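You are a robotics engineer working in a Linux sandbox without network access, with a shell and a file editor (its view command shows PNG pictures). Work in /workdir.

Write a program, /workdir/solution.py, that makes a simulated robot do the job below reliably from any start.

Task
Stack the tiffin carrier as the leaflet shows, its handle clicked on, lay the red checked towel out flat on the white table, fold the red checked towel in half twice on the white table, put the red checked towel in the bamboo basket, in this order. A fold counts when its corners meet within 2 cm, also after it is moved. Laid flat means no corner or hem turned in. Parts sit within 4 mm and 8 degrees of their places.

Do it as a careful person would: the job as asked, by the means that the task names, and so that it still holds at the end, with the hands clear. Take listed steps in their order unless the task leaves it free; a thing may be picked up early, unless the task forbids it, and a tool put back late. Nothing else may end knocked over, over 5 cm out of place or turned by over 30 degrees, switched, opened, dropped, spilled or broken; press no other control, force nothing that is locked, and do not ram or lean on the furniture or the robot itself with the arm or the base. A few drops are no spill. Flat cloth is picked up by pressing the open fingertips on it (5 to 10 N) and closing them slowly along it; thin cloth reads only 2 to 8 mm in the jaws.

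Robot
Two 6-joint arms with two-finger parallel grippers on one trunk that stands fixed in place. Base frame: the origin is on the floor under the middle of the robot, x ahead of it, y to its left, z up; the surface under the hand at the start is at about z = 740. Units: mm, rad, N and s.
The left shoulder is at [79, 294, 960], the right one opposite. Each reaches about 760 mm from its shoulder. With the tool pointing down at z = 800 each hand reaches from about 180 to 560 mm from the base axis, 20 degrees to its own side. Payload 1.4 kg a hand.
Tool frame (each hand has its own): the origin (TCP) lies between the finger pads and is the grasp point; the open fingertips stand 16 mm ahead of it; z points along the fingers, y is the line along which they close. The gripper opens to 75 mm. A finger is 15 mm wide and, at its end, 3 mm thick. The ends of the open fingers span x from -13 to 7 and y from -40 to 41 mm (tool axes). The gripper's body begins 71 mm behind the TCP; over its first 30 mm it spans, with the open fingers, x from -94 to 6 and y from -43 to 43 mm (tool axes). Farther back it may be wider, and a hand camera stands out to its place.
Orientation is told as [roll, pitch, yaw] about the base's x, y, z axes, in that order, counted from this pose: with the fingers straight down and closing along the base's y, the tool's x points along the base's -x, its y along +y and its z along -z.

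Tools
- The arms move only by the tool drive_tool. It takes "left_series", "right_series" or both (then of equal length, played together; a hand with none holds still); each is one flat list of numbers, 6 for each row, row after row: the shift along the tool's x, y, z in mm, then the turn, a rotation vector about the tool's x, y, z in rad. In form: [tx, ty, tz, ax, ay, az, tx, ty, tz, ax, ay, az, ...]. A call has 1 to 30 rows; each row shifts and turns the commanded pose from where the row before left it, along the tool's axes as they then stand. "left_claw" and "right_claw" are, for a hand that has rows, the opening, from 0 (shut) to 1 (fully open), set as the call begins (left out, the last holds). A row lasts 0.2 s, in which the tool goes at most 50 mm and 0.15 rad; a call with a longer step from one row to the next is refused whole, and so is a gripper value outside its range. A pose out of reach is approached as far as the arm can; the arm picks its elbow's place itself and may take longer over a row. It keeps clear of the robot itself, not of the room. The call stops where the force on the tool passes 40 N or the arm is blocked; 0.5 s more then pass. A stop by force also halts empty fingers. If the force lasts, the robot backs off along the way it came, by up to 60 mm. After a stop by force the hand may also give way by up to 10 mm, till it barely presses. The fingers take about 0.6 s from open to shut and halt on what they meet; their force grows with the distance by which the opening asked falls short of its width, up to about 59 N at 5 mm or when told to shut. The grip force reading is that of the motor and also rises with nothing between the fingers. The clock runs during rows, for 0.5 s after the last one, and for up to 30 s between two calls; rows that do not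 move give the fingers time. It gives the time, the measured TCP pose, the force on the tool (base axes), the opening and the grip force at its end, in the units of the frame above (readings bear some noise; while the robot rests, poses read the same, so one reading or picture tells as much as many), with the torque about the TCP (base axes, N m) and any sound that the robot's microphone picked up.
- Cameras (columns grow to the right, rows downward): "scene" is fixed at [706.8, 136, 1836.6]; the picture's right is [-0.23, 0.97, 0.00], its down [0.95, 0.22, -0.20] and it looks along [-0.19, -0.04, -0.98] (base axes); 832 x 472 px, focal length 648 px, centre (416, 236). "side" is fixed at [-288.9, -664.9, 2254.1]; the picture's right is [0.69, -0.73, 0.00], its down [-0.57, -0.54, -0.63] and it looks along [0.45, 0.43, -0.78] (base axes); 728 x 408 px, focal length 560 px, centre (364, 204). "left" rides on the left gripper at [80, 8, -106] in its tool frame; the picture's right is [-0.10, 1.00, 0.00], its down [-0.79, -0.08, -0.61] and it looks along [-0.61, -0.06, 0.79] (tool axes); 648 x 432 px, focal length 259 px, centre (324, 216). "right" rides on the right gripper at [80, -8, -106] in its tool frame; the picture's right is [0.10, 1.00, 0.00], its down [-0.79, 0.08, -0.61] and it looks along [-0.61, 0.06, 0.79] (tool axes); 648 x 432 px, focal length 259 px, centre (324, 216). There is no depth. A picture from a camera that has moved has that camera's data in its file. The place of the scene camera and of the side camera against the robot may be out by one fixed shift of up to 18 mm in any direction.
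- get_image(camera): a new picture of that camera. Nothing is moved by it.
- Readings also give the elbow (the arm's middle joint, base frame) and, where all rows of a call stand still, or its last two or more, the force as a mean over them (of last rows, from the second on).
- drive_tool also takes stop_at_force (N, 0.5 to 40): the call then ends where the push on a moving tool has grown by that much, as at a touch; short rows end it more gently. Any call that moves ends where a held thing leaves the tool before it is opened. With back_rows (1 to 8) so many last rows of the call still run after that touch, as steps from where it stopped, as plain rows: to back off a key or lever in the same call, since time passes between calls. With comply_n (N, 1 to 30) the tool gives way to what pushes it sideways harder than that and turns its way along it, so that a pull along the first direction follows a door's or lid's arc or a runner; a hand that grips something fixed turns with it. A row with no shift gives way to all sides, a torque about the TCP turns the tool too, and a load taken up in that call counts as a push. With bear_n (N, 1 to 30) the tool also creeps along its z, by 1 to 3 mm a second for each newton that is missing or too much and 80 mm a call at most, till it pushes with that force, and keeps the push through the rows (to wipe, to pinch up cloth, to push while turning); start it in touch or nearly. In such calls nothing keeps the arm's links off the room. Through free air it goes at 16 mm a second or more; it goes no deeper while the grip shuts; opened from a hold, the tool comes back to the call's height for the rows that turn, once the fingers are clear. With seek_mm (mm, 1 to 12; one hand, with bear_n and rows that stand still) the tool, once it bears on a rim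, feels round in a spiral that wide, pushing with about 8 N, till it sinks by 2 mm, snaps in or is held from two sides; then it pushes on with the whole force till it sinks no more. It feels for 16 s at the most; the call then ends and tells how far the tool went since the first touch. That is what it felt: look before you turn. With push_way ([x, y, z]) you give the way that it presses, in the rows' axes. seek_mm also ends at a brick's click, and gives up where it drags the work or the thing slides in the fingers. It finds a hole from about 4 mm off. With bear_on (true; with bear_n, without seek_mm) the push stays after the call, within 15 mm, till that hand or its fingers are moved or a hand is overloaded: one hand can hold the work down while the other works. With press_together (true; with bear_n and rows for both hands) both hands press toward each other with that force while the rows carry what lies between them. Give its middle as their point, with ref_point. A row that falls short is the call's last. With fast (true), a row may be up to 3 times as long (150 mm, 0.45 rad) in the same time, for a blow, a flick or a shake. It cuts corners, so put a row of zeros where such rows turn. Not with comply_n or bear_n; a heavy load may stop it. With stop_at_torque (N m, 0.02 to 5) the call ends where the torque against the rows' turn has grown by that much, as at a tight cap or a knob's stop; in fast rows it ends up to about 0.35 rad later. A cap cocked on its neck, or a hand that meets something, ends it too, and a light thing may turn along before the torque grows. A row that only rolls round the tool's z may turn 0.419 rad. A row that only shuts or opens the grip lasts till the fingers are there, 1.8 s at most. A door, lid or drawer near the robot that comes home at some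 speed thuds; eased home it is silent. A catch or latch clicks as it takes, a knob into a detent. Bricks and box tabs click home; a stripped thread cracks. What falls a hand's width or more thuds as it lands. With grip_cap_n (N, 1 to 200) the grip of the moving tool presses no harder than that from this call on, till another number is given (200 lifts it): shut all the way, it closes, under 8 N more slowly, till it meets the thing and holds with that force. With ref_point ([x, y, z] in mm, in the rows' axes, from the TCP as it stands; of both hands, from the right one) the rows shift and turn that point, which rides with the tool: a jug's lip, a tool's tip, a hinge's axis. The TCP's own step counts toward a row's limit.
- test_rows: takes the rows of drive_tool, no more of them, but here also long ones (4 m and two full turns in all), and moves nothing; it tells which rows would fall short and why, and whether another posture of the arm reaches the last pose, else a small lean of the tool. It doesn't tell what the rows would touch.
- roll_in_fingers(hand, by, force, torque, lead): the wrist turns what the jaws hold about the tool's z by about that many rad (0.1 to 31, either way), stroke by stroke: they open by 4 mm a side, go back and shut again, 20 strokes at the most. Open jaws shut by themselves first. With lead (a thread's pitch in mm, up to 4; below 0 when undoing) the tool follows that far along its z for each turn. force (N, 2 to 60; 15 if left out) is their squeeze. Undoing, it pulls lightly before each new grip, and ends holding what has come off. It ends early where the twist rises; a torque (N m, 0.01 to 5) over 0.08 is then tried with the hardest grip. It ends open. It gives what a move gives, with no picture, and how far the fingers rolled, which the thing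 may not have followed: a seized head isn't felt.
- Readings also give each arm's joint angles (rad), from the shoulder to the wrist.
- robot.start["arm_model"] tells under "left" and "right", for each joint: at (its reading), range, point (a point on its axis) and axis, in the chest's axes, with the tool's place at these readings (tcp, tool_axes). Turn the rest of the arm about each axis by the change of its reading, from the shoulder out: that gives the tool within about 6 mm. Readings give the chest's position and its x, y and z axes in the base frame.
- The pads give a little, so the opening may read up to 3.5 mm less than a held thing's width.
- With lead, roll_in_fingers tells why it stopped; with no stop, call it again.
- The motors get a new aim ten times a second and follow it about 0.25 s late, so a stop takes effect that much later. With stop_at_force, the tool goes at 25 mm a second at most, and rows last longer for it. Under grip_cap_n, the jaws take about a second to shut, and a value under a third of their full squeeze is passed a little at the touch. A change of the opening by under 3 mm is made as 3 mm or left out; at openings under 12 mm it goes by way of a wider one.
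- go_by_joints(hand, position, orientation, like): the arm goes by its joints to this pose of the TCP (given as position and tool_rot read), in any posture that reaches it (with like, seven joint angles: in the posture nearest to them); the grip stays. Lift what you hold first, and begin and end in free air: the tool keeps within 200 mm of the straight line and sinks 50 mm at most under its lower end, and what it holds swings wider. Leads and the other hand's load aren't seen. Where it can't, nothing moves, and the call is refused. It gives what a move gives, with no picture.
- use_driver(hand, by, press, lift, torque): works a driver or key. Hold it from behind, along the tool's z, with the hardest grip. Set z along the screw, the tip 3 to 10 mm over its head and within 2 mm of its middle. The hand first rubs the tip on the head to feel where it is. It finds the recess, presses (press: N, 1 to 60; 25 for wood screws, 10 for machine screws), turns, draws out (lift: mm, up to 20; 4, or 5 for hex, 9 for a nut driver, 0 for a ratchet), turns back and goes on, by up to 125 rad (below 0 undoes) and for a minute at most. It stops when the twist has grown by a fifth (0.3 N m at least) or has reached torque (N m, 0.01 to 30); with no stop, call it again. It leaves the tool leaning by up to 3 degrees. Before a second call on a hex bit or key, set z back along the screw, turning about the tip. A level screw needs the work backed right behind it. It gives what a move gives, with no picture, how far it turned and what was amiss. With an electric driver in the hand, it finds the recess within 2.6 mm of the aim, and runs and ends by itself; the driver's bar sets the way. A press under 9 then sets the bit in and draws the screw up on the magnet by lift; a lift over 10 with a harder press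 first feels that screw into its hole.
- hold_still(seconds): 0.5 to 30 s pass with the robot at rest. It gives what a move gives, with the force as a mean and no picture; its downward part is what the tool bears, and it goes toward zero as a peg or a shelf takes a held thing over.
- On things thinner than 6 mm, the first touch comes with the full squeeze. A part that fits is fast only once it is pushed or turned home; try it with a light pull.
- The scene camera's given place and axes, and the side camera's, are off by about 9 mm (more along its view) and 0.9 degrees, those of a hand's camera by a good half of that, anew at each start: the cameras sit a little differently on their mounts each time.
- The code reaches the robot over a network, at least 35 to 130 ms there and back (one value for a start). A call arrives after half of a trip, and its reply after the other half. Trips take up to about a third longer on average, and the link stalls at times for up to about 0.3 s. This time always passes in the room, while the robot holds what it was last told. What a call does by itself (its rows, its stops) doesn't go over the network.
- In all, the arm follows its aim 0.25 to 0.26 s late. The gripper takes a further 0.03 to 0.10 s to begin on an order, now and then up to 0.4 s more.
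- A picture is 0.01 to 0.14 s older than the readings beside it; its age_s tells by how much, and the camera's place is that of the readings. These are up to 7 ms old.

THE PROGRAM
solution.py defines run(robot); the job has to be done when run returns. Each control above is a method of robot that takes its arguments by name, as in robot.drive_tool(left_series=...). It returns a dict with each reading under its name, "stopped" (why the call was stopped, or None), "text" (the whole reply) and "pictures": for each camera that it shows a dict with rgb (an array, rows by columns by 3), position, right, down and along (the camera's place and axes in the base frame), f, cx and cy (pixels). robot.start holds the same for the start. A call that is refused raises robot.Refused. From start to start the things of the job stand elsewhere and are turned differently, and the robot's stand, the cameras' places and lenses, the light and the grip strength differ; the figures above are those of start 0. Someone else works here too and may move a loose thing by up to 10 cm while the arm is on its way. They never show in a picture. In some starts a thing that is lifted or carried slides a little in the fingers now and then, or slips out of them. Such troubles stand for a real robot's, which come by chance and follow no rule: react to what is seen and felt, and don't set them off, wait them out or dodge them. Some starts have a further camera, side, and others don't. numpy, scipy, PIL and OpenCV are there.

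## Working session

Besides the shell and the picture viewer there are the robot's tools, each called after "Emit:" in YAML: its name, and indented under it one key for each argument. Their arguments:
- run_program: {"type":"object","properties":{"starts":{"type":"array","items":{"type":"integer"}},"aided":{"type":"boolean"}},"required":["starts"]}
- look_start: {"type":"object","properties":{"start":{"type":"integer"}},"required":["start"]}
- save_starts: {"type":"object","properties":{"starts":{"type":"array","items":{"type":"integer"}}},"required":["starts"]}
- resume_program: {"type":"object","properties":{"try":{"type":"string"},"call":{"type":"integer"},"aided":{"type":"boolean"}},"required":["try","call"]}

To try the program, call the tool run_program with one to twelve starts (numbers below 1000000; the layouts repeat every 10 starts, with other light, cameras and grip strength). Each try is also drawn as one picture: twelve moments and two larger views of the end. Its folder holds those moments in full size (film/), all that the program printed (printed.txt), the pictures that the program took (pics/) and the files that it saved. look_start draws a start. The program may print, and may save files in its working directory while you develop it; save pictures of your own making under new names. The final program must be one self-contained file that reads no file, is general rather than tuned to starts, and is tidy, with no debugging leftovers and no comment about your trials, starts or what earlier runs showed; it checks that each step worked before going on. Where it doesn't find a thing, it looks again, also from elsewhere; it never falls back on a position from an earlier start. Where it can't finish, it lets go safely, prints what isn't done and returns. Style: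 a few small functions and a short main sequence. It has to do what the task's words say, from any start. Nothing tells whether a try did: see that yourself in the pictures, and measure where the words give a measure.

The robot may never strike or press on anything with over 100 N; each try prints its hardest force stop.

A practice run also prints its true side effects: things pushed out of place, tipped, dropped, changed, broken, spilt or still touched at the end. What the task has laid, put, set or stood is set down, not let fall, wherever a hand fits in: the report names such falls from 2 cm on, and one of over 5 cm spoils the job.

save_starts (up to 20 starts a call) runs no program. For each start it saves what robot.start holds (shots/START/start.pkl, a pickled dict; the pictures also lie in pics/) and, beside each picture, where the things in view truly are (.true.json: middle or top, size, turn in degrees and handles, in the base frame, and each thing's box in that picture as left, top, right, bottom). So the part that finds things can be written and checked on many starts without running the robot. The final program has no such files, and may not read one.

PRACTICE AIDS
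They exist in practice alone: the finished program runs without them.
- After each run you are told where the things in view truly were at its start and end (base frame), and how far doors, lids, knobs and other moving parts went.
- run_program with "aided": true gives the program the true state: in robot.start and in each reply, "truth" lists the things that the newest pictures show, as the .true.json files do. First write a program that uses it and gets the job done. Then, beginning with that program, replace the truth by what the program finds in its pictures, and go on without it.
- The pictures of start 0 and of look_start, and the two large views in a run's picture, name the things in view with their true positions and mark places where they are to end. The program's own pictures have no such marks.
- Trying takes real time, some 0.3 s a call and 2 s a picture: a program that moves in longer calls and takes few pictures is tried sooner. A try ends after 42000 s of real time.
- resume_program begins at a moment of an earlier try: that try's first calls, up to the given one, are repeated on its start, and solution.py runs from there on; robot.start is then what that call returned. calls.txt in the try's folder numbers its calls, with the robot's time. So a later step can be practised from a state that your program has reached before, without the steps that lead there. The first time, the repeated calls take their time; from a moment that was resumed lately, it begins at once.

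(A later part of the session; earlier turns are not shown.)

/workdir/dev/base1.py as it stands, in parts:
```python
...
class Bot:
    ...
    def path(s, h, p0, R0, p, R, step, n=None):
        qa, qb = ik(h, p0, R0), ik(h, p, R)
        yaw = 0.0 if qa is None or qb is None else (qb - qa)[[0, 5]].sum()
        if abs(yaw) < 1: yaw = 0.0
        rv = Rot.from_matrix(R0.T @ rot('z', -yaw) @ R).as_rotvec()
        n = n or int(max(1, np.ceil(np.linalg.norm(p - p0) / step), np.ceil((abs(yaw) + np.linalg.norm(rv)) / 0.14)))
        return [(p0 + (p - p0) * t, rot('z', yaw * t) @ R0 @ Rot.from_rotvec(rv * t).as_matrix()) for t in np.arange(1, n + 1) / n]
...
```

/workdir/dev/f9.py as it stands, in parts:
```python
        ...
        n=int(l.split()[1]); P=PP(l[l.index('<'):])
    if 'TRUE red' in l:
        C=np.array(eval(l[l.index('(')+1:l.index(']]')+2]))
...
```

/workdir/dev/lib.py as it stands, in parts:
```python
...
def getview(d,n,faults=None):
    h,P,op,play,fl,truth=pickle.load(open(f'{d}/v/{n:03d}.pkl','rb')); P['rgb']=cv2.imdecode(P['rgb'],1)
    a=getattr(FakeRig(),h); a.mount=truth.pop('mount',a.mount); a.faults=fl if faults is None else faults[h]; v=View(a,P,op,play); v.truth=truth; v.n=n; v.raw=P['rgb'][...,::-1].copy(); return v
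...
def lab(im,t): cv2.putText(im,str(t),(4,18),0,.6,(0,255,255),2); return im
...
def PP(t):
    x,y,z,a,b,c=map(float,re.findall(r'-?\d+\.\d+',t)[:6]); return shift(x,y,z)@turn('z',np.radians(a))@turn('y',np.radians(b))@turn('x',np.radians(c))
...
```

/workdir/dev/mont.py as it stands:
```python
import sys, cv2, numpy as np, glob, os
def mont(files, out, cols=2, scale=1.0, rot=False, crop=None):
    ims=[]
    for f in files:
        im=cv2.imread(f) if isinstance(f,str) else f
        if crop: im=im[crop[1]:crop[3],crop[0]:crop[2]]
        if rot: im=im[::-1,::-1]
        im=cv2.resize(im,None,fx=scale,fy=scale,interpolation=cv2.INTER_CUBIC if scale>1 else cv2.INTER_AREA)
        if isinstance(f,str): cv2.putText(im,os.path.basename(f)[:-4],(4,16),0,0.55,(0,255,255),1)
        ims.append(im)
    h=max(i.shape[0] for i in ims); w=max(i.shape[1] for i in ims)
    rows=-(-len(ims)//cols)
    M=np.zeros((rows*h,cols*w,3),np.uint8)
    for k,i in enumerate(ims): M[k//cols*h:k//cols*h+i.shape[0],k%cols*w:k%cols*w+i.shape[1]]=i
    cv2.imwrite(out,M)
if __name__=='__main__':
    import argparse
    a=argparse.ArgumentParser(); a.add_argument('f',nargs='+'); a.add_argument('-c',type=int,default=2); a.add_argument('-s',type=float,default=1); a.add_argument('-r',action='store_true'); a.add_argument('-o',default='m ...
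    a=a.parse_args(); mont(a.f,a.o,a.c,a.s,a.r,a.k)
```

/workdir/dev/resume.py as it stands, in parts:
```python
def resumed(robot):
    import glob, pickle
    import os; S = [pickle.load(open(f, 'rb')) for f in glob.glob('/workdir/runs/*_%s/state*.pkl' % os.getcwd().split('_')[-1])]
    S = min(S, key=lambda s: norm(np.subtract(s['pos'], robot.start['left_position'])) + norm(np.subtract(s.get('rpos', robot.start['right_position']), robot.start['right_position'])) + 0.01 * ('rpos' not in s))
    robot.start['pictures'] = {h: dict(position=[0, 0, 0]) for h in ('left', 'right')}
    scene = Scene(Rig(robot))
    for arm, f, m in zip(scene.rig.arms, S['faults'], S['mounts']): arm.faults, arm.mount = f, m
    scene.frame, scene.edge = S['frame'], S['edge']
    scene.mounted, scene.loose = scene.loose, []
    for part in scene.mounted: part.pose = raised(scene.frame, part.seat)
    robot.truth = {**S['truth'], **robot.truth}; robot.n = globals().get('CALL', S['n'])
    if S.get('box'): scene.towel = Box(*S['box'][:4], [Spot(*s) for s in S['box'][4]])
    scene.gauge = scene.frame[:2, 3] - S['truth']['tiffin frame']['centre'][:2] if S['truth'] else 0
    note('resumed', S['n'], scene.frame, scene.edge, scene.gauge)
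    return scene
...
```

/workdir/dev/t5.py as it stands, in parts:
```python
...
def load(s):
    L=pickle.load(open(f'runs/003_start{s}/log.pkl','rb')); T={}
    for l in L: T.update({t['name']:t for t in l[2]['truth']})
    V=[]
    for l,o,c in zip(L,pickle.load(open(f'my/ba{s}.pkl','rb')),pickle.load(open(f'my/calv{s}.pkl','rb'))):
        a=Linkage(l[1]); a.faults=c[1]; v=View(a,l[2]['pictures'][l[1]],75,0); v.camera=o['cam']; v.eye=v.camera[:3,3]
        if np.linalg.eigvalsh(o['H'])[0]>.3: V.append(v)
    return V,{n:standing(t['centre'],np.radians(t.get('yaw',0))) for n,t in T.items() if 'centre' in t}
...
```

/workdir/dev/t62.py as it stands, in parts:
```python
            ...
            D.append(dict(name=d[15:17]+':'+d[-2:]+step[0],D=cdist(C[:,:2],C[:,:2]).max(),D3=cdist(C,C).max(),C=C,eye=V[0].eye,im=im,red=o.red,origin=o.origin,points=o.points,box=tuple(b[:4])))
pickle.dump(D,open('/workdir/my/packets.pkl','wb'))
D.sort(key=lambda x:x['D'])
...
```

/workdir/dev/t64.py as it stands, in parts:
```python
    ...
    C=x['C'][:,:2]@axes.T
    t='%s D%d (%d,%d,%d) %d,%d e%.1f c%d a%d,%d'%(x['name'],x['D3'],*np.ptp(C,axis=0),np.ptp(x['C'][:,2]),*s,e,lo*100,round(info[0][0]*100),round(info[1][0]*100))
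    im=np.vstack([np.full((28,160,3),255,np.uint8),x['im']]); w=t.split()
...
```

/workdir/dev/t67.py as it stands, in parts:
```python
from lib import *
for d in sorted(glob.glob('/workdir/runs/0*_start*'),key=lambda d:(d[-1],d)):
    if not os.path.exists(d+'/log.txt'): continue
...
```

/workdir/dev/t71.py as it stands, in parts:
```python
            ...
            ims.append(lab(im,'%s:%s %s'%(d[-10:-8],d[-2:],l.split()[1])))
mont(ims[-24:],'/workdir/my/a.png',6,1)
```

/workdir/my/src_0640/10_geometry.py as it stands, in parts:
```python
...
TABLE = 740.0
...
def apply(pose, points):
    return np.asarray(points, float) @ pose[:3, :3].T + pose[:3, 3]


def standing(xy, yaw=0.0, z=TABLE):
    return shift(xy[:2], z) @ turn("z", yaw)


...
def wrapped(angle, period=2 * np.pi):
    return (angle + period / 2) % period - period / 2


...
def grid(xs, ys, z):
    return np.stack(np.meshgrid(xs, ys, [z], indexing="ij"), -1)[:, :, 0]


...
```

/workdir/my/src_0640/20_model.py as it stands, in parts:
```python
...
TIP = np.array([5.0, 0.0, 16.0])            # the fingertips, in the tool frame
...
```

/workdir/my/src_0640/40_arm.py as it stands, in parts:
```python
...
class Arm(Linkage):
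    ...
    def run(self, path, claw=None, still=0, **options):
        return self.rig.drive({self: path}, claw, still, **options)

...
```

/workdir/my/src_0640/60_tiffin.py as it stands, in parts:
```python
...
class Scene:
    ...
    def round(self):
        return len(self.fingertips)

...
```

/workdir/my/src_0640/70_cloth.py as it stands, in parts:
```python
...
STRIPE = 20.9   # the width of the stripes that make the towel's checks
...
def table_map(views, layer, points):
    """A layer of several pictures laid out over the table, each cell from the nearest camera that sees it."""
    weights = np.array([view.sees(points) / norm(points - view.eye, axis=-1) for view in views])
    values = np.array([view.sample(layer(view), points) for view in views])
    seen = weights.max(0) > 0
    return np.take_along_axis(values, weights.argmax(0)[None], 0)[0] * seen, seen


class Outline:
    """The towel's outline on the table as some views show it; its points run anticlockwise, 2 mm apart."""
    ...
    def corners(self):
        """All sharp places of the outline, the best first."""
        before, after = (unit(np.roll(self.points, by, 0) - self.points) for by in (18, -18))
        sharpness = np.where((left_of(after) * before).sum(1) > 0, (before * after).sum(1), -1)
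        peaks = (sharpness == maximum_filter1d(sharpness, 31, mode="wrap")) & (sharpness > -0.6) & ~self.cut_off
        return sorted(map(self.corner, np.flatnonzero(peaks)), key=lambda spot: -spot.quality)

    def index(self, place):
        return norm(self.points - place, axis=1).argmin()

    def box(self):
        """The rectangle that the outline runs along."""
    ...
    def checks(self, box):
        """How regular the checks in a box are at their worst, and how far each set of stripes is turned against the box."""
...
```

```bash
cd /workdir/runs; for s in 98 99 100 101 102 103 104 105 106 107; do awk -v s=$s '/^   \. /{n=$2} /^TROUBLE/{print s, n, substr($0,9,170)}' 071_start$s/log.txt; done
```

```text
98 656 the towel's corners do not meet (put_in_basket check_fold)
98 1005 the towel's corners do not meet (fold_once check_fold)
98 1402 the towel's corners do not meet (fold_again check_fold)
99 96 the rice tier does not go onto the rods (stack_carrier put_on thread)
99 976 the towel's corners do not meet (fold_again check_fold)
99 1268 the towel is out of the left hand's reach (lay_flat take_hem pinch)
99 1684 the towel's corners do not meet (fold_again check_fold)
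100 635 the fingers do not catch both layers of the towel (fold_again raise_ridge)
101 462 stopped in row 5 (left hand): the held thing left the tool; the commanded pose is now the measured one (lay_flat unfold spread carry drive play)
101 1080 the towel's corners do not meet (fold_again check_fold)
101 1357 a hand has not got to its place (lay_flat spread carry drive play)
101 1733 the towel's corners do not meet (fold_again check_fold)
101 3049 the towel's corners do not meet (fold_again check_fold)
101 3605 the right hand is blocked (fold_again catch_crease straddle move settle)
102 249 stopped in row 1 (left hand): the held thing left the tool; the commanded pose is now the measured one (stack_carrier put_on take move settle run drive play)
102 841 the towel's corners do not meet (fold_again check_fold)
102 1260 the towel's corners do not meet (fold_again check_fold)
102 1748 the towel's corners do not meet (put_in_basket check_fold)
102 2401 the fingers do not catch the folded towel (fold_again catch_crease)
102 2881 the towel's corners do not meet (fold_again check_fold)
102 2990 the towel has slipped out (lay_flat unfold spread carry)
103 119 stopped in row 5 (left hand): the held thing left the tool; the commanded pose is now the measured one (stack_carrier put_on take move run drive play)
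103 351 the towel is not where it was (lay_flat unfold pinch look_closer)
104 585 a hand has not got to its place (fold_again lay_over_edge carry drive play)
104 1050 a hand has not got to its place (fold_again lay_over_edge carry drive play)
104 1516 a hand has not got to its place (fold_again lay_over_edge carry drive play)
104 1857 a hand has not got to its place (fold_again lay_over_edge carry drive play)
104 2022 a hand has not got to its place (lay_flat spread carry drive play)
104 2080 the towel is not where it was (lay_flat unfold pinch look_closer)
106 108 stopped in row 5 (left hand): the held thing left the tool; the commanded pose is now the measured one (stack_carrier put_on travel run drive play)
106 617 a hand has not got to its place (fold_again lay_over_edge carry drive play)
106 968 a hand has not got to its place (fold_again lay_over_edge carry drive play)
106 1469 a hand has not got to its place (fold_again lay_over_edge carry drive play)
106 1554 a hand has not got to its place (lay_flat unfold spread lay_over_edge carry drive play)
106 1887 a hand has not got to its place (fold_again lay_over_edge carry drive play)
106 2256 stopped in row 10 (right hand): the held thing left the tool; the commanded pose is now the measured one (lay_flat unfold spread lay_over_edge carry drive play)
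107 33 the fingers did not close on the rice tier properly (stack_carrier put_on take)
107 75 stopped in row 5 (left hand): the held thing left the tool; the commanded pose is now the measured one (stack_carrier put_on take move run drive play)
```

```bash
cd /workdir/dev; grep -h '!!' ../runs/071_start10[146]/log.txt | grep reach | sed 's/hand out of reach, approached as far as the arm can//' | cut -c1-200 | head -24; cat > f10.py <<'E'
# f10.py run...: fold-2 stages. Corners ordered by the strip: top-of-left end (T), its inner (a), other inner (b), bottom (B); offsets from T
from lib import *
for d in sorted(x for r in sys.argv[1:] for x in glob.glob('/workdir/runs/%03d_start*'%int(r))):
    step=''; out=[]; C=None; tip=None
    def rel(): return ' '.join('%d,%d,%d'%tuple(C[k]-C[order[0]]) for k in order[1:])
    for l in open(d+'/log.txt'):
        if l.startswith('   . '): n=l.split()[1]; tip=PP(l[l.index('<'):])
        if 'TRUE red' in l: C=np.array(eval(l[l.index('(')+1:l.index(']]')+2]))
        if l.startswith('STEP') or l.startswith('TROUBLE') or l.startswith('real'):
            if out: print(*out,'X' if l.startswith('TROU') else ''); out=[]
            step=l.split()[1] if l.startswith('STEP') else ''
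            if step=='fold_again':
                o=np.argsort(C[:,1]); R=sorted(o[:2],key=lambda k:-C[k,2]); Lf=sorted(o[2:],key=lambda k:-C[k,2]); order=[Lf[0],Lf[1],R[1],R[0]]; out=[d.split('/')[-1].replace('_start',':')+'@'+n]; hung=0; w=0
        if step=='fold_again':
            if l.startswith('walk'): w=l.split()[1]
            if l.startswith('   look') and not hung and tip[2,3]>900 and w: hung=1; out.append('w%s H %d,%d,%d'%(w[:3],*(C[order[1:],2]-C[order[0],2])))
            if l.startswith('LANDED'): out.append('| '+rel())
            if l.startswith('FOLD'): out.append('| D%d'%cdist(C,C).max())
E
python3 f10.py 71
```

```text
   !! 1357 {'left ': 'row 3 (row 3: the arm would meet the other arm; short by 3.0 mm and 0.0 rad)'} True
   !! 585 {'right ': "row 5 (row 5: the arm would meet the robot's body; short by 5.0 mm and 0.0 rad)"} True
   !! 658 {'right ': 'row 3 (row 3: the arm would meet the other arm; short by 15.0 mm and 0.017 rad)'} True
   !! 1050 {'right ': "row 6 (row 6: the arm would meet the robot's body; short by 16.0 mm and 0.0 rad)"} True
   !! 1516 {'right ': "row 5 (row 5: the arm would meet the robot's body; short by 3.0 mm and 0.0 rad)"} True
   !! 1857 {'right ': "row 5 (row 5: the arm would meet the robot's body; short by 4.0 mm and 0.0 rad)"} True
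   !! 1971 {'right ': 'row 3 (row 3: the arm would meet the other arm; short by 16.0 mm and 0.017 rad)'} True
   !! 2022 {'left ': 'row 4 (row 4: the arm would meet the other arm; short by 16.0 mm and 0.035 rad)'} True
   !! 420 {'left ': "row 27 (row 27: the arm would meet the robot's body; short by 9.0 mm and 0.0 rad)", 'right hand out of reach, approached as far as the arm can': "row 27 (row 27: the arm would mee
   !! 617 {'right ': "row 5 (row 5: the arm would meet the robot's body; short by 11.0 mm and 0.0 rad)"} True
   !! 703 {'left ': "row 1 (row 1: the arm can't take that pose from this posture; short by 0.0 mm and 0.052 rad)"} True
   !! 776 {'left ': "row 27 (row 27: the arm would meet the robot's body; short by 8.0 mm and 0.0 rad)", 'right hand out of reach, approached as far as the arm can': "row 27 (row 27: the arm would mee
   !! 968 {'right ': "row 5 (row 5: the arm would meet the robot's body; short by 12.0 mm and 0.0 rad)"} True
   !! 1280 {'left ': "row 27 (row 27: the arm would meet the robot's body; short by 12.0 mm and 0.0 rad)", 'right hand out of reach, approached as far as the arm can': "row 27 (row 27: the arm would m
   !! 1469 {'right ': "row 5 (row 5: the arm would meet the robot's body; short by 11.0 mm and 0.0 rad)"} True
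   !! 1538 {'right ': 'row 3 (row 3: the arm would meet the other arm; short by 8.0 mm and 0.017 rad)'} True
   !! 1554 {'left ': 'row 9 (row 9: the arm would meet the other arm; short by 5.0 mm and 0.017 rad)'} True
   !! 1703 {'left ': "row 28 (row 28: the arm would meet the robot's body; short by 9.0 mm and 0.0 rad)"} True
   !! 1887 {'right ': "row 5 (row 5: the arm would meet the robot's body; short by 11.0 mm and 0.0 rad)"} True
   !! 1969 {'right ': 'row 3 (row 3: the arm would meet the other arm; short by 27.0 mm and 0.035 rad)'} True
   !! 2040 {'right ': 'row 4 (row 4: the arm would meet the other arm; short by 9.0 mm and 0.0 rad)'} True
   !! 2105 {'right ': 'row 4 (row 4: the arm would meet the other arm; short by 25.0 mm and 0.035 rad)'} True
   !! 2173 {'right ': 'row 3 (row 3: the arm would meet the other arm; short by 16.0 mm and 0.017 rad)'} True
071:100@616 X
071:100@1289 w3.4 H -10,-9,4 | -7,8,-8 -4,0,-9 8,-3,-8 | -3,5,-7 0,-2,-8 11,-6,-7 | D17 
071:101@1006 w3.6 H -7,-12,-1 | -1,1,-7 1,3,-8 9,0,-8 | -17,6,-5 -16,6,-7 -8,2,-7 | D18 X
071:101@1659 w3.4 H -12,-15,-3 | -6,4,-9 12,22,-9 15,55,-7 | -17,4,-7 -3,20,-7 -5,59,-7 | D60 X
071:101@2975 w3.5 H -11,-11,-2 | -4,20,-19 -6,-3,-22 7,-3,-20 | -19,23,-12 -21,0,-15 -9,0,-15 | D27 X
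071:101@3498 w3.6 H -17,-16,-4 | -11,3,-10 -10,-1,-11 -2,0,-13 X
071:102@762 w3.5 H -9,-12,-5 | -4,2,-1 -2,8,-3 5,4,-5 | -40,16,4 -39,21,1 -32,17,-1 | D43 X
071:102@1182 w3.2 H -8,-69,-44 | -4,1,-3 -44,20,-44 -33,-9,-13 | -7,3,-2 -72,16,-19 -47,-11,-4 | D76 X
071:102@1645 w3.5 H -8,-5,6 | -4,3,-5 -3,-2,-7 7,2,-7 | -15,6,-4 -14,1,-6 -5,4,-6 | D16 
071:102@2280 w2.9 H -34,-35,-33 | -30,6,-6 -31,10,-9 -31,5,-15 X
071:102@2807 w3.2 H -11,-12,-1 | -9,0,-5 -12,7,-7 5,-2,-14 | -28,1,-4 -31,8,-7 -15,-1,-13 | D32 X
071:103@844 w3.1 H -12,-12,2 | -4,3,-4 -2,7,-6 11,1,-5 | -3,3,-3 -2,5,-6 10,-1,-5 | D13 
071:104@556 w3.4 H -9,-9,-1 X
071:104@1021 w3.9 H -5,-5,3 X
071:104@1488 w3.6 H -8,-13,-5 X
071:104@1829 w3.1 H -12,-21,-11 X
071:105@656 w3.4 H -11,-11,1 | -5,-1,-6 -1,0,-8 13,-3,-9 | -4,0,-5 -1,0,-6 13,-2,-8 | D17 
071:106@584 w3.6 H -9,-7,3 X
071:106@937 w3.2 H -13,-18,-5 X
071:106@1435 w3.6 H -10,-7,3 X
071:106@1857 w3.6 H -4,-3,3 X
071:107@774 w3.6 H -13,-11,-3 | -6,7,-3 0,-3,-6 6,0,-7 | -5,7,-2 1,-3,-5 7,1,-6 | D13 
071:98@540 w3.0 H -2,22,29 | 0,4,-6 33,22,3 46,15,3 | -2,2,-1 28,18,-1 38,13,-1 | D41 
071:98@1325 w3.4 H -7,30,39 | 4,-1,-11 37,-5,5 48,-4,2 | 0,-1,-6 36,-6,-4 48,-5,-6 | D48 X
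071:98@1831 w3.4 H -10,-21,-7 | -6,2,-7 -12,9,-9 2,7,-8 | -4,1,-7 -11,8,-8 3,5,-8 | D15 
071:99@893 w3.0 H -4,-44,-39 | -2,2,-1 -41,36,-1 -35,48,-1 | -2,2,-1 -45,34,-1 -39,44,-1 | D58 X
071:99@1610 w3.0 H -17,-8,-1 | 3,-62,-6 8,-71,-12 21,-75,-12 | 2,-51,-5 6,-60,-11 19,-64,-11 | D67 X
071:99@1979 w3.4 H -16,-16,-4 | -9,1,-7 -9,6,-8 8,-2,-7 | -7,2,-5 -8,6,-6 10,-3,-6 | D20 
```

```bash
cd /workdir/dev; cat lib.py | head -40; sed -n 1,75p ../src/30_view.py
```

```text
import glob,pickle,sys,time,json,os
os.environ['OPENBLAS_NUM_THREADS']='1'
for _f in sorted(glob.glob('/workdir/src/*.py')): exec(compile(open(_f).read(),_f,'exec'))
from mont import mont
np.set_printoptions(precision=2,suppress=True,linewidth=170)
def bgr(x,g=150): return np.clip(x[...,::-1]*g,0,255).astype(np.uint8).copy()
def note(*a): pass
class FakeRig:
    def __init__(s):
        s.readings=pickle.load(open('/workdir/shots/0/start.pkl','rb')); s.left,s.right=s.arms=Arm(s,'left'),Arm(s,'right')
def rundir(r,s=None): return sorted(glob.glob(f'/workdir/runs/{r:03d}_*'+('' if s is None else f'start{s}')))[0]
def getview(d,n,faults=None):
    h,P,op,play,fl,truth=pickle.load(open(f'{d}/v/{n:03d}.pkl','rb')); P['rgb']=cv2.imdecode(P['rgb'],1)
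    a=getattr(FakeRig(),h); a.mount=truth.pop('mount',a.mount); a.faults=fl if faults is None else faults[h]; v=View(a,P,op,play); v.truth=truth; v.n=n; v.raw=P['rgb'][...,::-1].copy(); return v
def looks(d): return sorted(int(os.path.basename(f)[:-4]) for f in glob.glob(d+'/v/*.pkl'))
def lab(im,t): cv2.putText(im,str(t),(4,18),0,.6,(0,255,255),2); return im
def dots(im,v,X,col=(0,255,255),k=1):
    for p in v.pixels(X).reshape(-1,2): cv2.circle(im,tuple(np.clip(np.round((p+.5)*k-.5),-99,9999).astype(int)),1,col,-1)
import re
def PP(t):
    x,y,z,a,b,c=map(float,re.findall(r'-?\d+\.\d+',t)[:6]); return shift(x,y,z)@turn('z',np.radians(a))@turn('y',np.radians(b))@turn('x',np.radians(c))
def rigid(A,B):
    a,b=A.mean(0),B.mean(0); H=(A-a).T@(B-b); th=np.arctan2(H[0,1]-H[1,0],H[0,0]+H[1,1]); return shift(b,0)@turn('z',th)@shift(-a,0)
def surveyed(r,s):
    """calibrated survey views, gauge (mine->truth), truth"""
    d=rundir(r,s); f=f'/workdir/my/cal_{r}_{s}.pkl'; N=looks(d)[:11]
    if not os.path.exists(f):
        V=[getview(d,n) for n in N]; rig=FakeRig()
        for v in V: v.arm=getattr(rig,v.arm.name)
        tips=[(W[0],fingertip_pixels(W)) for W in (V[:5],V[5:])]
        for _ in range(2):
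            S=[(v,find_tiers(v)) for v in V]; calibrate(rig.arms,S,tips)
        C=np.array([np.median([rim_centre(v,t[k],TABLE+RIM_HEIGHT) for v,t in S if k in t],0)[:2] for k in TIERS])
        pickle.dump(({a.name:a.faults for a in rig.arms},rigid(C,np.array([V[-1].truth[k]['centre'][:2] for k in TIERS]))),open(f,'wb'))
    F,G=pickle.load(open(f,'rb')); V=[getview(d,n,F) for n in N]
    return V,G,V[-1].truth
SETS=[(7,0),(8,1),(8,2),(8,3),(7,4),(8,5),(8,6),(8,7),(8,8),(8,9)]
def gauge_of(d):
    L=open(d+'/log.txt').read().split('\n'); lk=None
    for l in L:
# ---------------------------------------------------------------- pictures

class View:
    """A picture from a hand's camera, placed by the arm's present calibration."""

    def __init__(self, arm, picture, opening, play):
        self.arm, self.opening, self.tiers = arm, opening, {}
        self.focal, self.middle = picture["f"], np.array([picture["cx"], picture["cy"]]) - 0.5
        read = shift(picture["position"])
        read[:3, :3] = np.c_[picture["right"], picture["down"], picture["along"]]
        self.angles = arm.joints(read @ inv(arm.mount)) + play
        self.torques = arm.weight_torques(self.angles + arm.faults[:6])
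        self.place(arm.faults)
        self.rgb = np.asarray(picture["rgb"], np.float32)
        self.clear = self.beside_gripper()
        self.rgb = self.rgb / self.table_colour()
        self.shade = np.log(self.rgb[..., :2].mean(2) + 0.06)
        soft = cv2.GaussianBlur(self.shade, (0, 0), 0.7)
        self.slope = np.dstack([cv2.Sobel(soft, -1, 1, 0), cv2.Sobel(soft, -1, 0, 1)]) / 8 * self.clear[..., None]

    def place(self, faults):
        self.tool = self.arm.true_pose(self.angles, self.torques, faults)
        self.camera = self.tool @ self.arm.mount @ step_pose(faults[10:16])
        self.eye = self.camera[:3, 3]

    def bare(self):
        """A light copy, without the picture."""
        view = copy.copy(self)
        view.rgb = view.clear = view.shade = view.slope = None
        return view

    def pixels(self, points):
        local = (points - self.eye) @ self.camera[:3, :3]
        return self.middle + self.focal * local[..., :2] / np.maximum(local[..., 2:], 1.0)

    def rays(self, pixels):
        slopes = (np.asarray(pixels, float) - self.middle) / self.focal
        return slopes @ self.camera[:3, :2].T + self.camera[:3, 2]

    def on_level(self, pixels, z):
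        rays = self.rays(pixels)
        return self.eye + rays * (z - self.eye[2]) / np.minimum(rays[..., 2:], -1e-3)

    def sample(self, layer, points):
        """A layer of the picture at points in space; 0 where they are out of view."""
        where = np.clip(self.pixels(points), -9, 9999).astype(np.float32)
        count = where.size // 2
        values = cv2.remap(layer, np.resize(where, (count // 256 + 1, 256, 2)), None, cv2.INTER_LINEAR)
        return values.reshape(-1, *layer.shape[2:])[:count].reshape(where.shape[:-1] + layer.shape[2:])

    def sees(self, points):
        return self.sample(self.clear, points) > 0.99

    def beside_gripper(self):
        """1 where the gripper does not cover the picture."""
        finger = np.array([[7, 0, 16], [7, 2, 16], [-13, 0, 2], [-13, 3, 2], [8, 16, -38],
                           [10, 0, -62], [10, 23, -62], [-60, 0, -72], [-60, 23, -72]])
        finger = finger + [0, self.opening / 2, 0]
        rack = list(itertools.product((8, -90), (-23, 23), (-59, -150)))
        rail = list(itertools.product((0, -90), (-48, 48), (-66, -150)))
        covered = np.zeros(self.rgb.shape[:2], np.uint8)
        for part in (finger, finger * [1, -1, 1], rack, rail):
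            cv2.fillConvexPoly(covered, cv2.convexHull(self.pixels(apply(self.tool, part)).astype(np.int32)), 1)
        return 1 - cv2.dilate(covered, disk(9)).astype(np.float32)

    def blank(self, points):
        """Disregard the part of the picture that a held thing with these outer points covers."""
        cv2.fillConvexPoly(self.clear, cv2.convexHull(self.pixels(points).astype(np.int32)), 0)
        self.slope *= self.clear[..., None]

    def table_colour(self):
        points = grid(np.arange(340, 720, 6), np.arange(-600, 700, 6), TABLE)
        colours = self.sample(self.rgb, points)[self.sees(points)]
        if len(colours) < 200:
            colours = self.rgb[self.clear > 0][::20]
```

```bash
cd /workdir/dev; cat > t72.py <<'E'
# ridge start: offset of the fingers from the towel's middle line, by stripe phase
from lib import *
def phase(views,c,axes,xs,ys,h=4):
    loc=grid(xs,ys,0)[...,:2]; P=np.concatenate([c+loc@axes,np.full(loc.shape[:2]+(1,),TABLE+h)],-1)
    red,seen=table_map(views,redness,P); red=np.sqrt(np.maximum(red,0)+.1)
    prof=(red*seen).sum(0)/np.maximum(seen.sum(0),1); ok=seen.sum(0)>2
    A=np.c_[np.cos(np.pi*ys/STRIPE),np.sin(np.pi*ys/STRIPE),np.ones(len(ys))]; k=np.linalg.lstsq(A[ok],prof[ok],rcond=None)[0]
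    return np.arctan2(-k[0],k[1])*STRIPE/np.pi   # where red begins
ims=[]
for d in sorted(x for r in sys.argv[1:] for x in glob.glob('/workdir/runs/%03d_start*'%int(r))):
    step=''
    for l in open(d+'/log.txt'):
        if l.startswith('   . '): tip=PP(l[l.index('<'):])
        if 'TRUE red' in l: C=np.array(eval(l[l.index('(')+1:l.index(']]')+2]))
        if l.startswith('towel'): far=[int(n) for n in l.split()[1].split(',')]
        if l.startswith('STEP'):
            step=l.split()[1]; lk=[]; ws=[]
            if step=='fold_again':
                o=np.argsort(C[:,1]); R=sorted(o[:2],key=lambda k:-C[k,2]); Lf=sorted(o[2:],key=lambda k:-C[k,2]); order=[Lf[0],Lf[1],R[1],R[0]]
        if step!='fold_again': continue
        if l.startswith('walk'): ws.append(l.split()[1][:3])
        if l.startswith('gather'): ws.append('g'+l.split()[-2][:3]); g=lk[-1]
        if l.startswith('   look'): lk.append(int(l.split()[1]))
        if (l.startswith('   look') and tip[2,3]>900 or l.startswith('TROUBLE')) and ws:
            V=[getview(d,n) for n in far]; b=Outline(V,standing((200,0)),4).box(); v=getview(d,lk[0])
            p0=phase(V,b.middle,b.axes,np.arange(20,70,2.),np.arange(-84,84,1.5)); t=apply(v.tool,TIP)
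            p1=phase([v],t[:2],b.axes,np.arange(-58,-16,2.),np.arange(-63,63,1.5),t[2]-TABLE+4)
            e=-wrapped(p1-np.round(p0/STRIPE)*STRIPE,2*STRIPE)
            H=C[order[1:],2]-C[order[0],2]
            print(d.split('/')[-1],lk[0],'mid-line %.1f'%-wrapped(p0,STRIPE),'tip-mid %.1f'%((t[:2]-b.middle)@b.axes[1]),'z %.1f'%(t[2]-TABLE),'OFF %.1f'%e,*ws,H,'BAD' if abs(H[2])>20 else '')
            if abs(H[2])>20 or l.startswith('TROU'): ims+=[lab(getview(d,n).raw[70:270,214:434].copy(),'%s:%d'%(d[-3:],n)) for n in ([lk[0]]+[k for k in lk if k>=g]*3)[:5]]
            step=''
mont(ims,'/workdir/my/a.png',5,1)
E
python3 t72.py 71 66
```

```text
066_start88 694 mid-line -2.8 tip-mid -0.6 z 0.5 OFF -4.3 g4.3 3.4 3.7 3.4 [-10 -11  -5] 
066_start88 1125 mid-line -4.0 tip-mid -0.4 z 0.8 OFF -4.9 g3.1 3.4 3.4 3.4 [-10  -9   3] 
066_start88 1679 mid-line 4.7 tip-mid -0.2 z 1.1 OFF 3.8 g2.8 1.6 1.9 1.9 1.9 1.6 1.9 [-6 -7 32] BAD
066_start88 2104 mid-line 4.1 tip-mid 0.3 z 0.7 OFF 3.8 g2.8 3.4 3.4 3.1 [-13 -15   2] 
066_start89 1201 mid-line 3.1 tip-mid -0.3 z 0.9 OFF 4.3 2.2 g2.7 3.0 3.4 3.4 [ -5 -17   4] 
066_start89 1645 mid-line 3.5 tip-mid -1.9 z 1.0 OFF 2.1 g3.2 3.4 3.5 3.5 [-4 -8  3] 
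066_start89 2040 mid-line 4.0 tip-mid -1.0 z 0.6 OFF 4.3 g3.8 3.4 3.5 3.5 [-4 -7  5] 
066_start90 745 mid-line 4.8 tip-mid -0.5 z 1.4 OFF 3.7 g3.6 3.2 2.8 3.2 3.2 [-14 -13  -5] 
066_start90 1198 mid-line -2.6 tip-mid -1.0 z 1.0 OFF -4.4 g2.8 4.8 3.6 3.2 [-6 13 38] BAD
066_start90 1778 mid-line -2.9 tip-mid -1.2 z 0.7 OFF -3.9 g3.2 3.2 3.2 3.2 [-15 -17 -11] 
066_start91 610 mid-line 3.9 tip-mid 1.1 z 1.1 OFF 4.0 2.2 g2.9 3.5 3.2 3.5 [ -7 -10  -3] 
066_start92 1566 mid-line 3.5 tip-mid -0.5 z -1.3 OFF 2.8 g2.6 3.5 3.5 3.5 [-12 -17  -9] 
066_start94 538 mid-line -3.4 tip-mid -0.6 z -2.2 OFF -5.9 g4.6 3.7 3.9 3.9 [-7 -6 -3] 
066_start95 611 mid-line 2.5 tip-mid -2.7 z -3.4 OFF 1.6 2.3 g2.3 3.4 3.4 3.4 [ -8 -11  -2] 
066_start96 840 mid-line 4.5 tip-mid -2.9 z 0.5 OFF 1.5 g5.3 3.4 3.4 3.4 [ -4 -15  -9] 
066_start96 1205 mid-line 5.5 tip-mid -1.9 z 0.3 OFF 4.1 g2.7 3.4 3.8 3.4 [-9 -9  2] 
066_start96 1709 mid-line -3.5 tip-mid -2.4 z 0.3 OFF -6.7 g4.6 3.8 3.4 3.4 [-7 -3 24] BAD
066_start96 2250 mid-line 4.4 tip-mid -2.4 z 0.5 OFF 2.0 g4.6 3.4 3.4 3.4 [-7 -4  5] 
066_start97 545 mid-line -3.4 tip-mid 0.3 z 0.3 OFF -2.8 g4.4 3.4 3.4 3.7 [-10  -7   4] 
071_start100 622 mid-line 4.5 tip-mid 0.1 z 0.6 OFF 4.5 g3.0 2.3 2.5 [-2 -2  2] 
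071_start100 1295 mid-line -2.3 tip-mid 0.2 z 0.3 OFF -2.2 g3.4 3.4 3.4 3.4 [-10  -9   4] 
071_start101 1012 mid-line 4.0 tip-mid -1.4 z -0.6 OFF 1.7 g3.5 3.4 3.7 3.6 [ -7 -12  -1] 
071_start101 1665 mid-line 4.4 tip-mid -1.2 z -0.3 OFF 1.3 g3.7 3.4 3.4 3.4 [-12 -15  -3] 
071_start101 2981 mid-line 5.5 tip-mid -0.0 z -0.5 OFF 5.3 g3.6 3.5 3.5 3.5 [-11 -11  -2] 
071_start101 3504 mid-line 4.3 tip-mid 0.9 z -0.1 OFF 4.6 g4.6 3.4 3.6 3.6 [-17 -16  -4] 
071_start102 768 mid-line 4.7 tip-mid -1.3 z 0.6 OFF 4.8 g5.4 3.2 3.5 3.5 [ -9 -12  -5] 
071_start102 1188 mid-line -3.2 tip-mid -1.5 z 0.4 OFF -3.9 1.9 g3.2 3.2 3.8 3.2 [ -8 -69 -44] BAD
071_start102 1651 mid-line 3.6 tip-mid -1.2 z 0.5 OFF 3.0 g3.8 3.5 3.5 3.5 [-8 -5  6] 
071_start102 2286 mid-line -2.8 tip-mid -2.4 z 0.5 OFF -4.1 g2.6 2.9 2.9 2.6 2.9 [-34 -35 -33] BAD
071_start102 2813 mid-line -3.6 tip-mid -0.6 z 0.4 OFF -3.5 g3.8 2.9 3.2 3.2 [-11 -12  -1] 
071_start103 854 mid-line -1.0 tip-mid -0.4 z 4.8 OFF -2.4 g2.8 3.1 3.2 3.1 [-12 -12   2] 
071_start104 562 mid-line -3.0 tip-mid 0.2 z -1.8 OFF -3.4 g4.2 3.6 3.6 3.4 [-9 -9 -1] 
071_start104 1027 mid-line 3.0 tip-mid -0.9 z -1.9 OFF 0.9 g3.1 3.9 3.9 3.9 [-5 -5  3] 
071_start104 1494 mid-line 5.0 tip-mid -1.6 z -2.3 OFF 2.3 g5.0 3.6 3.6 3.6 [ -8 -13  -5] 
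071_start104 1835 mid-line -3.3 tip-mid -0.5 z -2.2 OFF -4.1 g3.4 3.6 3.4 3.1 [-12 -21 -11] 
071_start105 662 mid-line -3.4 tip-mid -0.9 z -5.4 OFF -3.6 g2.5 3.2 3.4 3.4 [-11 -11   1] 
071_start106 590 mid-line -3.7 tip-mid -0.7 z 0.6 OFF -4.5 2.2 g3.6 3.6 3.6 3.6 [-9 -7  3] 
071_start106 943 mid-line -4.7 tip-mid -0.7 z 0.7 OFF -5.5 g3.2 3.6 3.2 3.2 [-13 -18  -5] 
071_start106 1441 mid-line -4.0 tip-mid -1.0 z 0.7 OFF -5.4 2.5 g2.9 3.2 3.2 3.6 [-10  -7   3] 
071_start106 1863 mid-line -3.3 tip-mid -1.3 z 0.7 OFF -4.0 g4.0 3.2 3.6 3.6 [-4 -3  3] 
071_start107 780 mid-line 4.6 tip-mid -2.1 z -1.0 OFF 3.2 g4.2 3.3 3.3 3.6 [-13 -11  -3] 
071_start98 546 mid-line 3.4 tip-mid -1.0 z 2.3 OFF 2.4 2.3 g3.4 5.3 3.0 3.0 [-2 22 29] BAD
071_start98 1333 mid-line -2.9 tip-mid -1.7 z 1.7 OFF -6.1 g3.4 3.8 3.4 3.4 [-7 30 39] BAD
071_start98 1839 mid-line 3.8 tip-mid -1.5 z 2.1 OFF 1.5 g4.9 3.4 3.4 3.4 [-10 -21  -7] 
071_start99 899 mid-line 4.5 tip-mid -0.6 z 0.9 OFF 4.7 2.3 g2.3 3.4 3.4 3.0 [ -4 -44 -39] BAD
071_start99 1616 mid-line -2.4 tip-mid -1.4 z 0.8 OFF -4.8 g2.3 3.0 3.4 3.0 [-17  -8  -1] 
071_start99 1986 mid-line -3.4 tip-mid -0.6 z 0.6 OFF -5.0 g3.8 3.8 3.4 3.4 [-16 -16  -4] 
```

View /workdir/my/a.png

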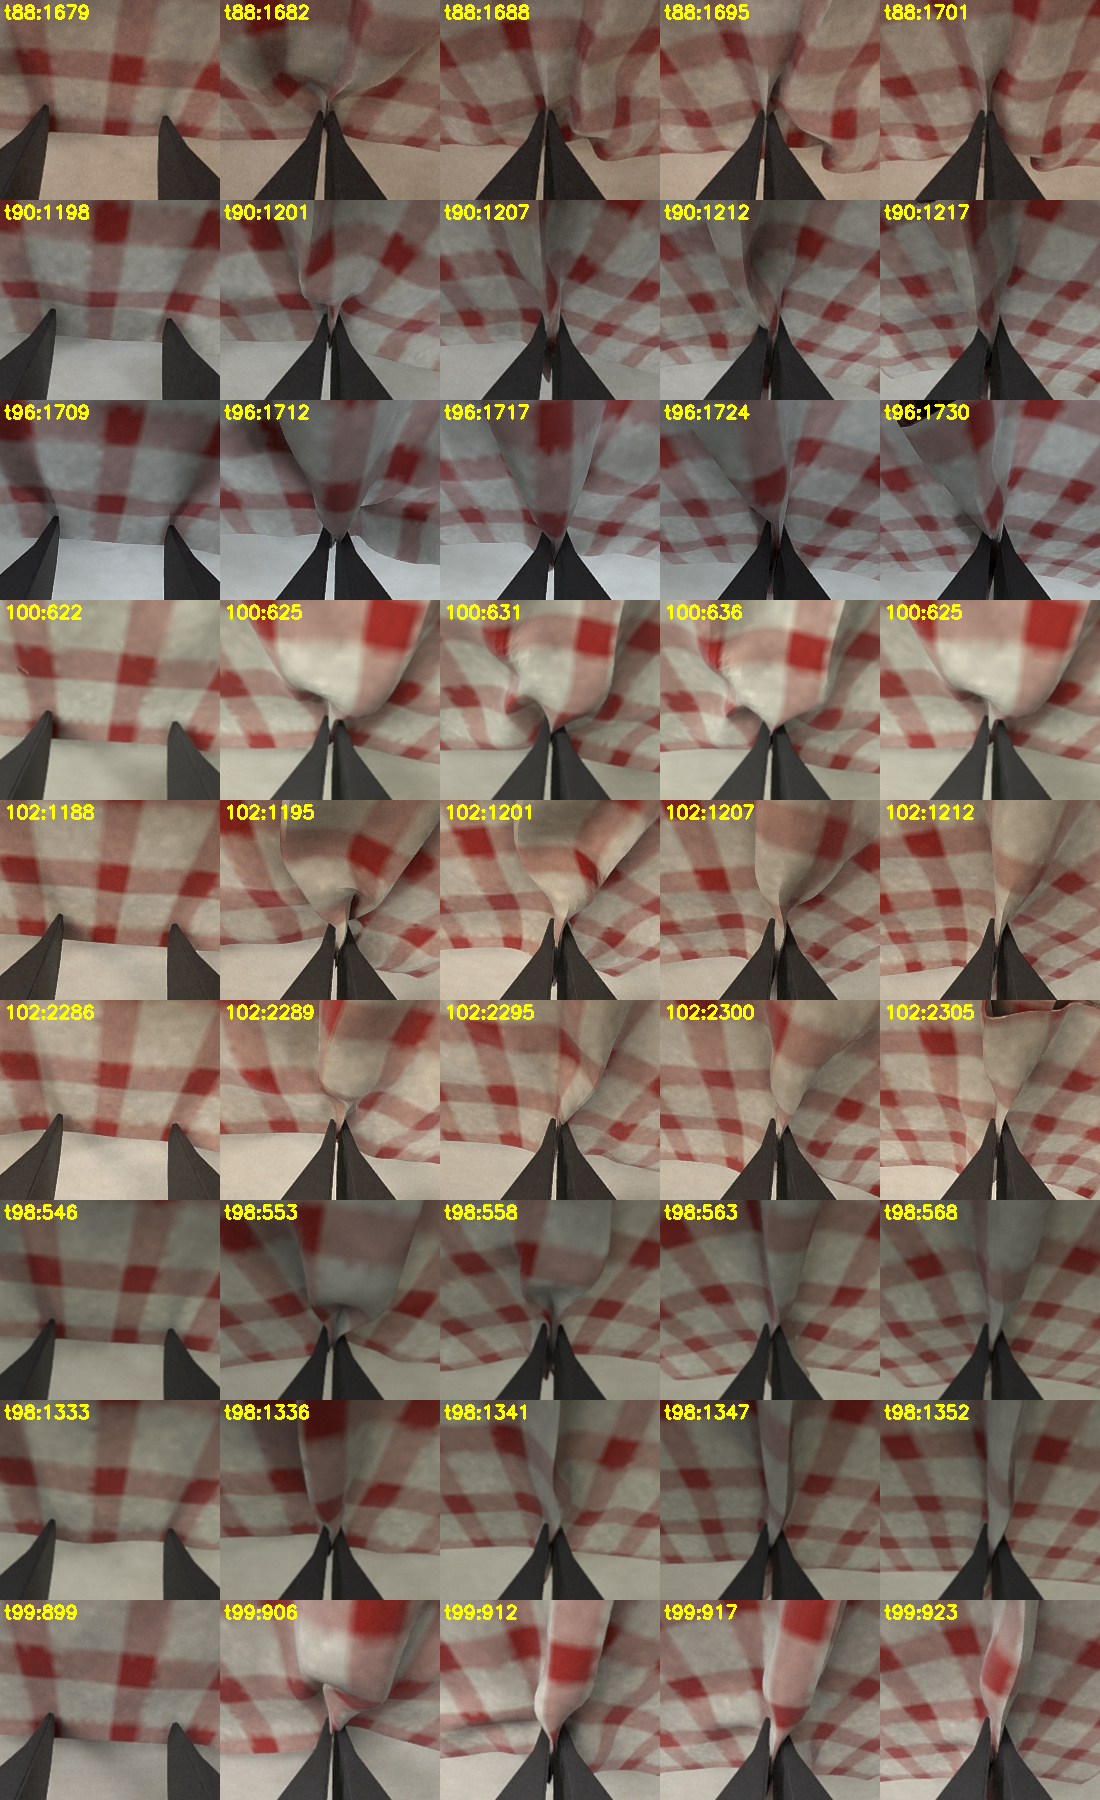

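```bash
cd /workdir/dev; cat > t73.py <<'E'
# replay of the packet check over stored views
from lib import *
R=[]
for d in sorted(glob.glob('/workdir/runs/0*_start*')):
    if int(d.split('/')[-1][:3])<int(sys.argv[1]) or not os.path.exists(d+'/log.txt'): continue
    step=''; edge=None
    for l in open(d+'/log.txt'):
        if 'TRUE red' in l: C=np.array(eval(l[l.index('(')+1:l.index(']]')+2]))
        if l.startswith('towel'): far=[int(n) for n in l.split()[1].split(',')]
        if l.startswith('STEP'): step=l.split()[1]
        if l.startswith('FOLD') and step in('fold_again','put_in_basket'):
            try:
                V=[getview(d,n) for n in far]; S=pickle.load(open(sorted(glob.glob(d+'/state*.pkl'))[0],'rb'))
                o=Outline(V,S['edge'],8 if step=='fold_again' else 12); b=o.box(); reg,sk=o.checks(b)
            except Exception as e: continue
            R.append(dict(d=d,far=far,step=step,C=C,D=cdist(C,C).max(),sizes=b.sizes,stray=b.stray,reg=reg,sk=sk,mid=b.middle,axes=b.axes,q=b.corners[1].quality))
pickle.dump(R,open('/workdir/my/packets.pkl','wb'))
E
cat > t74.py <<'E'
from lib import *
R=pickle.load(open('/workdir/my/packets.pkl','rb'))
for step in('fold_again','put_in_basket'):
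    M=collections.Counter()
    for r in sorted(R,key=lambda r:r['D']):
        if r['step']!=step: continue
        ok=abs(r['sizes']-STRIPE*8-[2.5,-.5]).max()<7.5 and r['stray']<25 and r['reg']>.68 and abs(r['sk']-[.01,.005]).max()<.036
        M[(bool(r['D']<=20),bool(ok))]+=1
        if ok!=(r['D']<=20): print(step[:4],r['d'].split('/')[-1],r['far'][-1],'D%.0f'%r['D'],np.ptp(r['C'],axis=0),'ok' if ok else 'rej',r['sizes'].round(),'s%d c%.2f q%.2f'%(r['stray'],r['reg'],r['q']),(100*r['sk']).round())
    print(step,'(good,accepted)',dict(M))
E
time python3 t73.py 50; python3 t74.py
```

```text
fold 064_start80 597 D11 [10  8  7] rej [167. 166.] s4 c0.66 q0.74 [4. 0.]
fold 071_start101 1081 D19 [17  6  7] rej [172. 168.] s5 c0.77 q0.05 [7. 6.]
fold 069_start65 655 D19 [18  5  6] rej [134. 162.] s16 c0.80 q0.47 [4. 3.]
fold 071_start99 2055 D20 [18  9  6] ok [168. 166.] s7 c0.81 q0.71 [2. 3.]
fold 066_start96 873 D21 [10 18  4] ok [168. 167.] s7 c0.81 q0.83 [3. 4.]
fold 066_start96 1238 D21 [17 11  9] ok [170. 168.] s3 c0.81 q0.83 [2. 1.]
fold 060_start65 592 D21 [19 12  8] ok [166. 163.] s18 c0.80 q0.82 [0. 0.]
fold 066_start97 578 D21 [19  9  4] ok [169. 168.] s4 c0.81 q0.79 [1. 0.]
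fold 061_start65 593 D21 [19  7  8] ok [167. 164.] s18 c0.81 q0.84 [1. 1.]
fold 066_start88 2137 D22 [21  8 15] ok [171. 167.] s3 c0.78 q0.81 [-2.  1.]
fold 066_start89 1239 D23 [20 11  5] ok [169. 169.] s9 c0.80 q0.74 [2. 0.]
fold 058_start65 597 D23 [19 11  9] ok [170. 165.] s19 c0.81 q0.82 [ 0. -1.]
fold 064_start87 650 D24 [19 14  9] ok [172. 169.] s6 c0.81 q0.65 [2. 0.]
fold 056_start69 707 D24 [20 15 14] ok [171. 168.] s8 c0.82 q0.70 [1. 1.]
fold 071_start98 624 D41 [40 18  1] ok [173. 169.] s9 c0.80 q0.78 [-2.  0.]
fold 066_start96 2286 D65 [64 18  6] ok [168. 164.] s4 c0.81 q0.79 [0. 0.]
fold_again (good,accepted) {(True, True): 26, (True, False): 3, (False, True): 13, (False, False): 16}
put_ 070_start65 658 D17 [11 13 10] rej [172. 168.] s14 c0.81 q0.73 [-4. -1.]
put_ 066_start88 2168 D21 [ 8  1 19] ok [171. 164.] s2 c0.80 q0.73 [2. 4.]
put_ 056_start69 741 D44 [32 37  5] ok [173. 165.] s4 c0.76 q0.81 [ 1. -3.]
put_in_basket (good,accepted) {(True, True): 19, (True, False): 1, (False, False): 17, (False, True): 2}
real	0m25.179s
user	0m24.172s
sys	0m1.397s
```

```bash
cd /workdir/runs; grep -h -B2 "robot's body" 07[01]*/log.txt 06[46]*/log.txt | grep -v "look\|TRUE\|^--" | sed 's/hand out of reach, approached as far as the arm can//; s/F \[.*//' | cut -c1-110 | awk '/!!/{print p, $0} {p=$0}' | sed 's/the arm would meet the//' | cut -c1-170 | head -30
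```

```text
   . 585 r t737 n23 <166.6 47.1 854.5 | y88.9 p-5.9 r10.3>     !! 585 {'right ': "row 5 (row 5:  robot's body; short by 5.0 mm and 0.0 rad)"} True
   . 1050 r t1393 n23 <165.9 45.4 854.5 | y88.6 p-5.7 r10.6>     !! 1050 {'right ': "row 6 (row 6:  robot's body; short by 16.0 mm and 0.0 rad)"} True
   . 1516 r t2050 n23 <164.9 46.5 854.9 | y89.0 p-5.8 r10.5>     !! 1516 {'right ': "row 5 (row 5:  robot's body; short by 3.0 mm and 0.0 rad)"} True
   . 1857 r t2512 n23 <167.5 46.0 855.7 | y88.6 p-5.9 r10.4>     !! 1857 {'right ': "row 5 (row 5:  robot's body; short by 4.0 mm and 0.0 rad)"} True
   . 420 r t592 n27 <197.3 -185.4 772.9 | y80.0 p0.2 r-0.4>     !! 420 {'left ': "row 27 (row 27:  robot's body; short by 9.0 mm and 0.0 rad)", 'righ
   . 617 r t841 n21 <144.0 47.0 867.6 | y87.2 p-6.0 r23.8>     !! 617 {'right ': "row 5 (row 5:  robot's body; short by 11.0 mm and 0.0 rad)"} True
   . 776 r t1113 n27 <199.1 -186.9 768.2 | y80.0 p-0.2 r-0.7>     !! 776 {'left ': "row 27 (row 27:  robot's body; short by 8.0 mm and 0.0 rad)", 'righ
   . 968 r t1351 n21 <139.0 47.4 866.5 | y87.2 p-6.3 r25.1>     !! 968 {'right ': "row 5 (row 5:  robot's body; short by 12.0 mm and 0.0 rad)"} True
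   . 1280 r t1893 n27 <196.3 -186.2 772.7 | y79.9 p0.3 r0.0>     !! 1280 {'left ': "row 27 (row 27:  robot's body; short by 12.0 mm and 0.0 rad)", 'ri
   . 1469 r t2132 n21 <142.2 45.9 867.2 | y87.3 p-5.5 r24.2>     !! 1469 {'right ': "row 5 (row 5:  robot's body; short by 11.0 mm and 0.0 rad)"} True
   . 1703 r t2518 n28 <201.0 -194.6 770.1 | y79.7 p-0.6 r-1.1>     !! 1703 {'left ': "row 28 (row 28:  robot's body; short by 9.0 mm and 0.0 rad)"} True
   . 1887 r t2760 n21 <143.5 49.6 866.7 | y87.5 p-6.4 r23.4>     !! 1887 {'right ': "row 5 (row 5:  robot's body; short by 11.0 mm and 0.0 rad)"} True
   . 570 r t821 n27 <201.3 -177.9 774.4 | y80.2 p-0.4 r-0.8>     !! 570 {'left ': "row 27 (row 27:  robot's body; short by 13.0 mm and 0.0 rad)", 'rig
   . 682 r t976 n28 <201.0 -193.8 774.0 | y79.9 p-0.3 r-0.9>     !! 682 {'left ': "row 28 (row 28:  robot's body; short by 10.0 mm and 0.0 rad)", 'rig
   . 1040 r t1474 n28 <200.6 -188.5 775.1 | y80.0 p-0.4 r-0.5>     !! 1040 {'left ': "row 28 (row 28:  robot's body; short by 11.0 mm and 0.0 rad)", 'ri
   . 1540 r t2192 n28 <198.1 -191.2 777.0 | y80.3 p0.1 r0.2>     !! 1540 {'left ': "row 28 (row 28:  robot's body; short by 11.0 mm and 0.0 rad)", 'ri
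   . 2079 r t2971 n27 <200.6 -187.3 774.6 | y79.9 p-0.2 r-0.8>     !! 2079 {'left ': "row 27 (row 27:  robot's body; short by 11.0 mm and 0.0 rad)", 'ri
```

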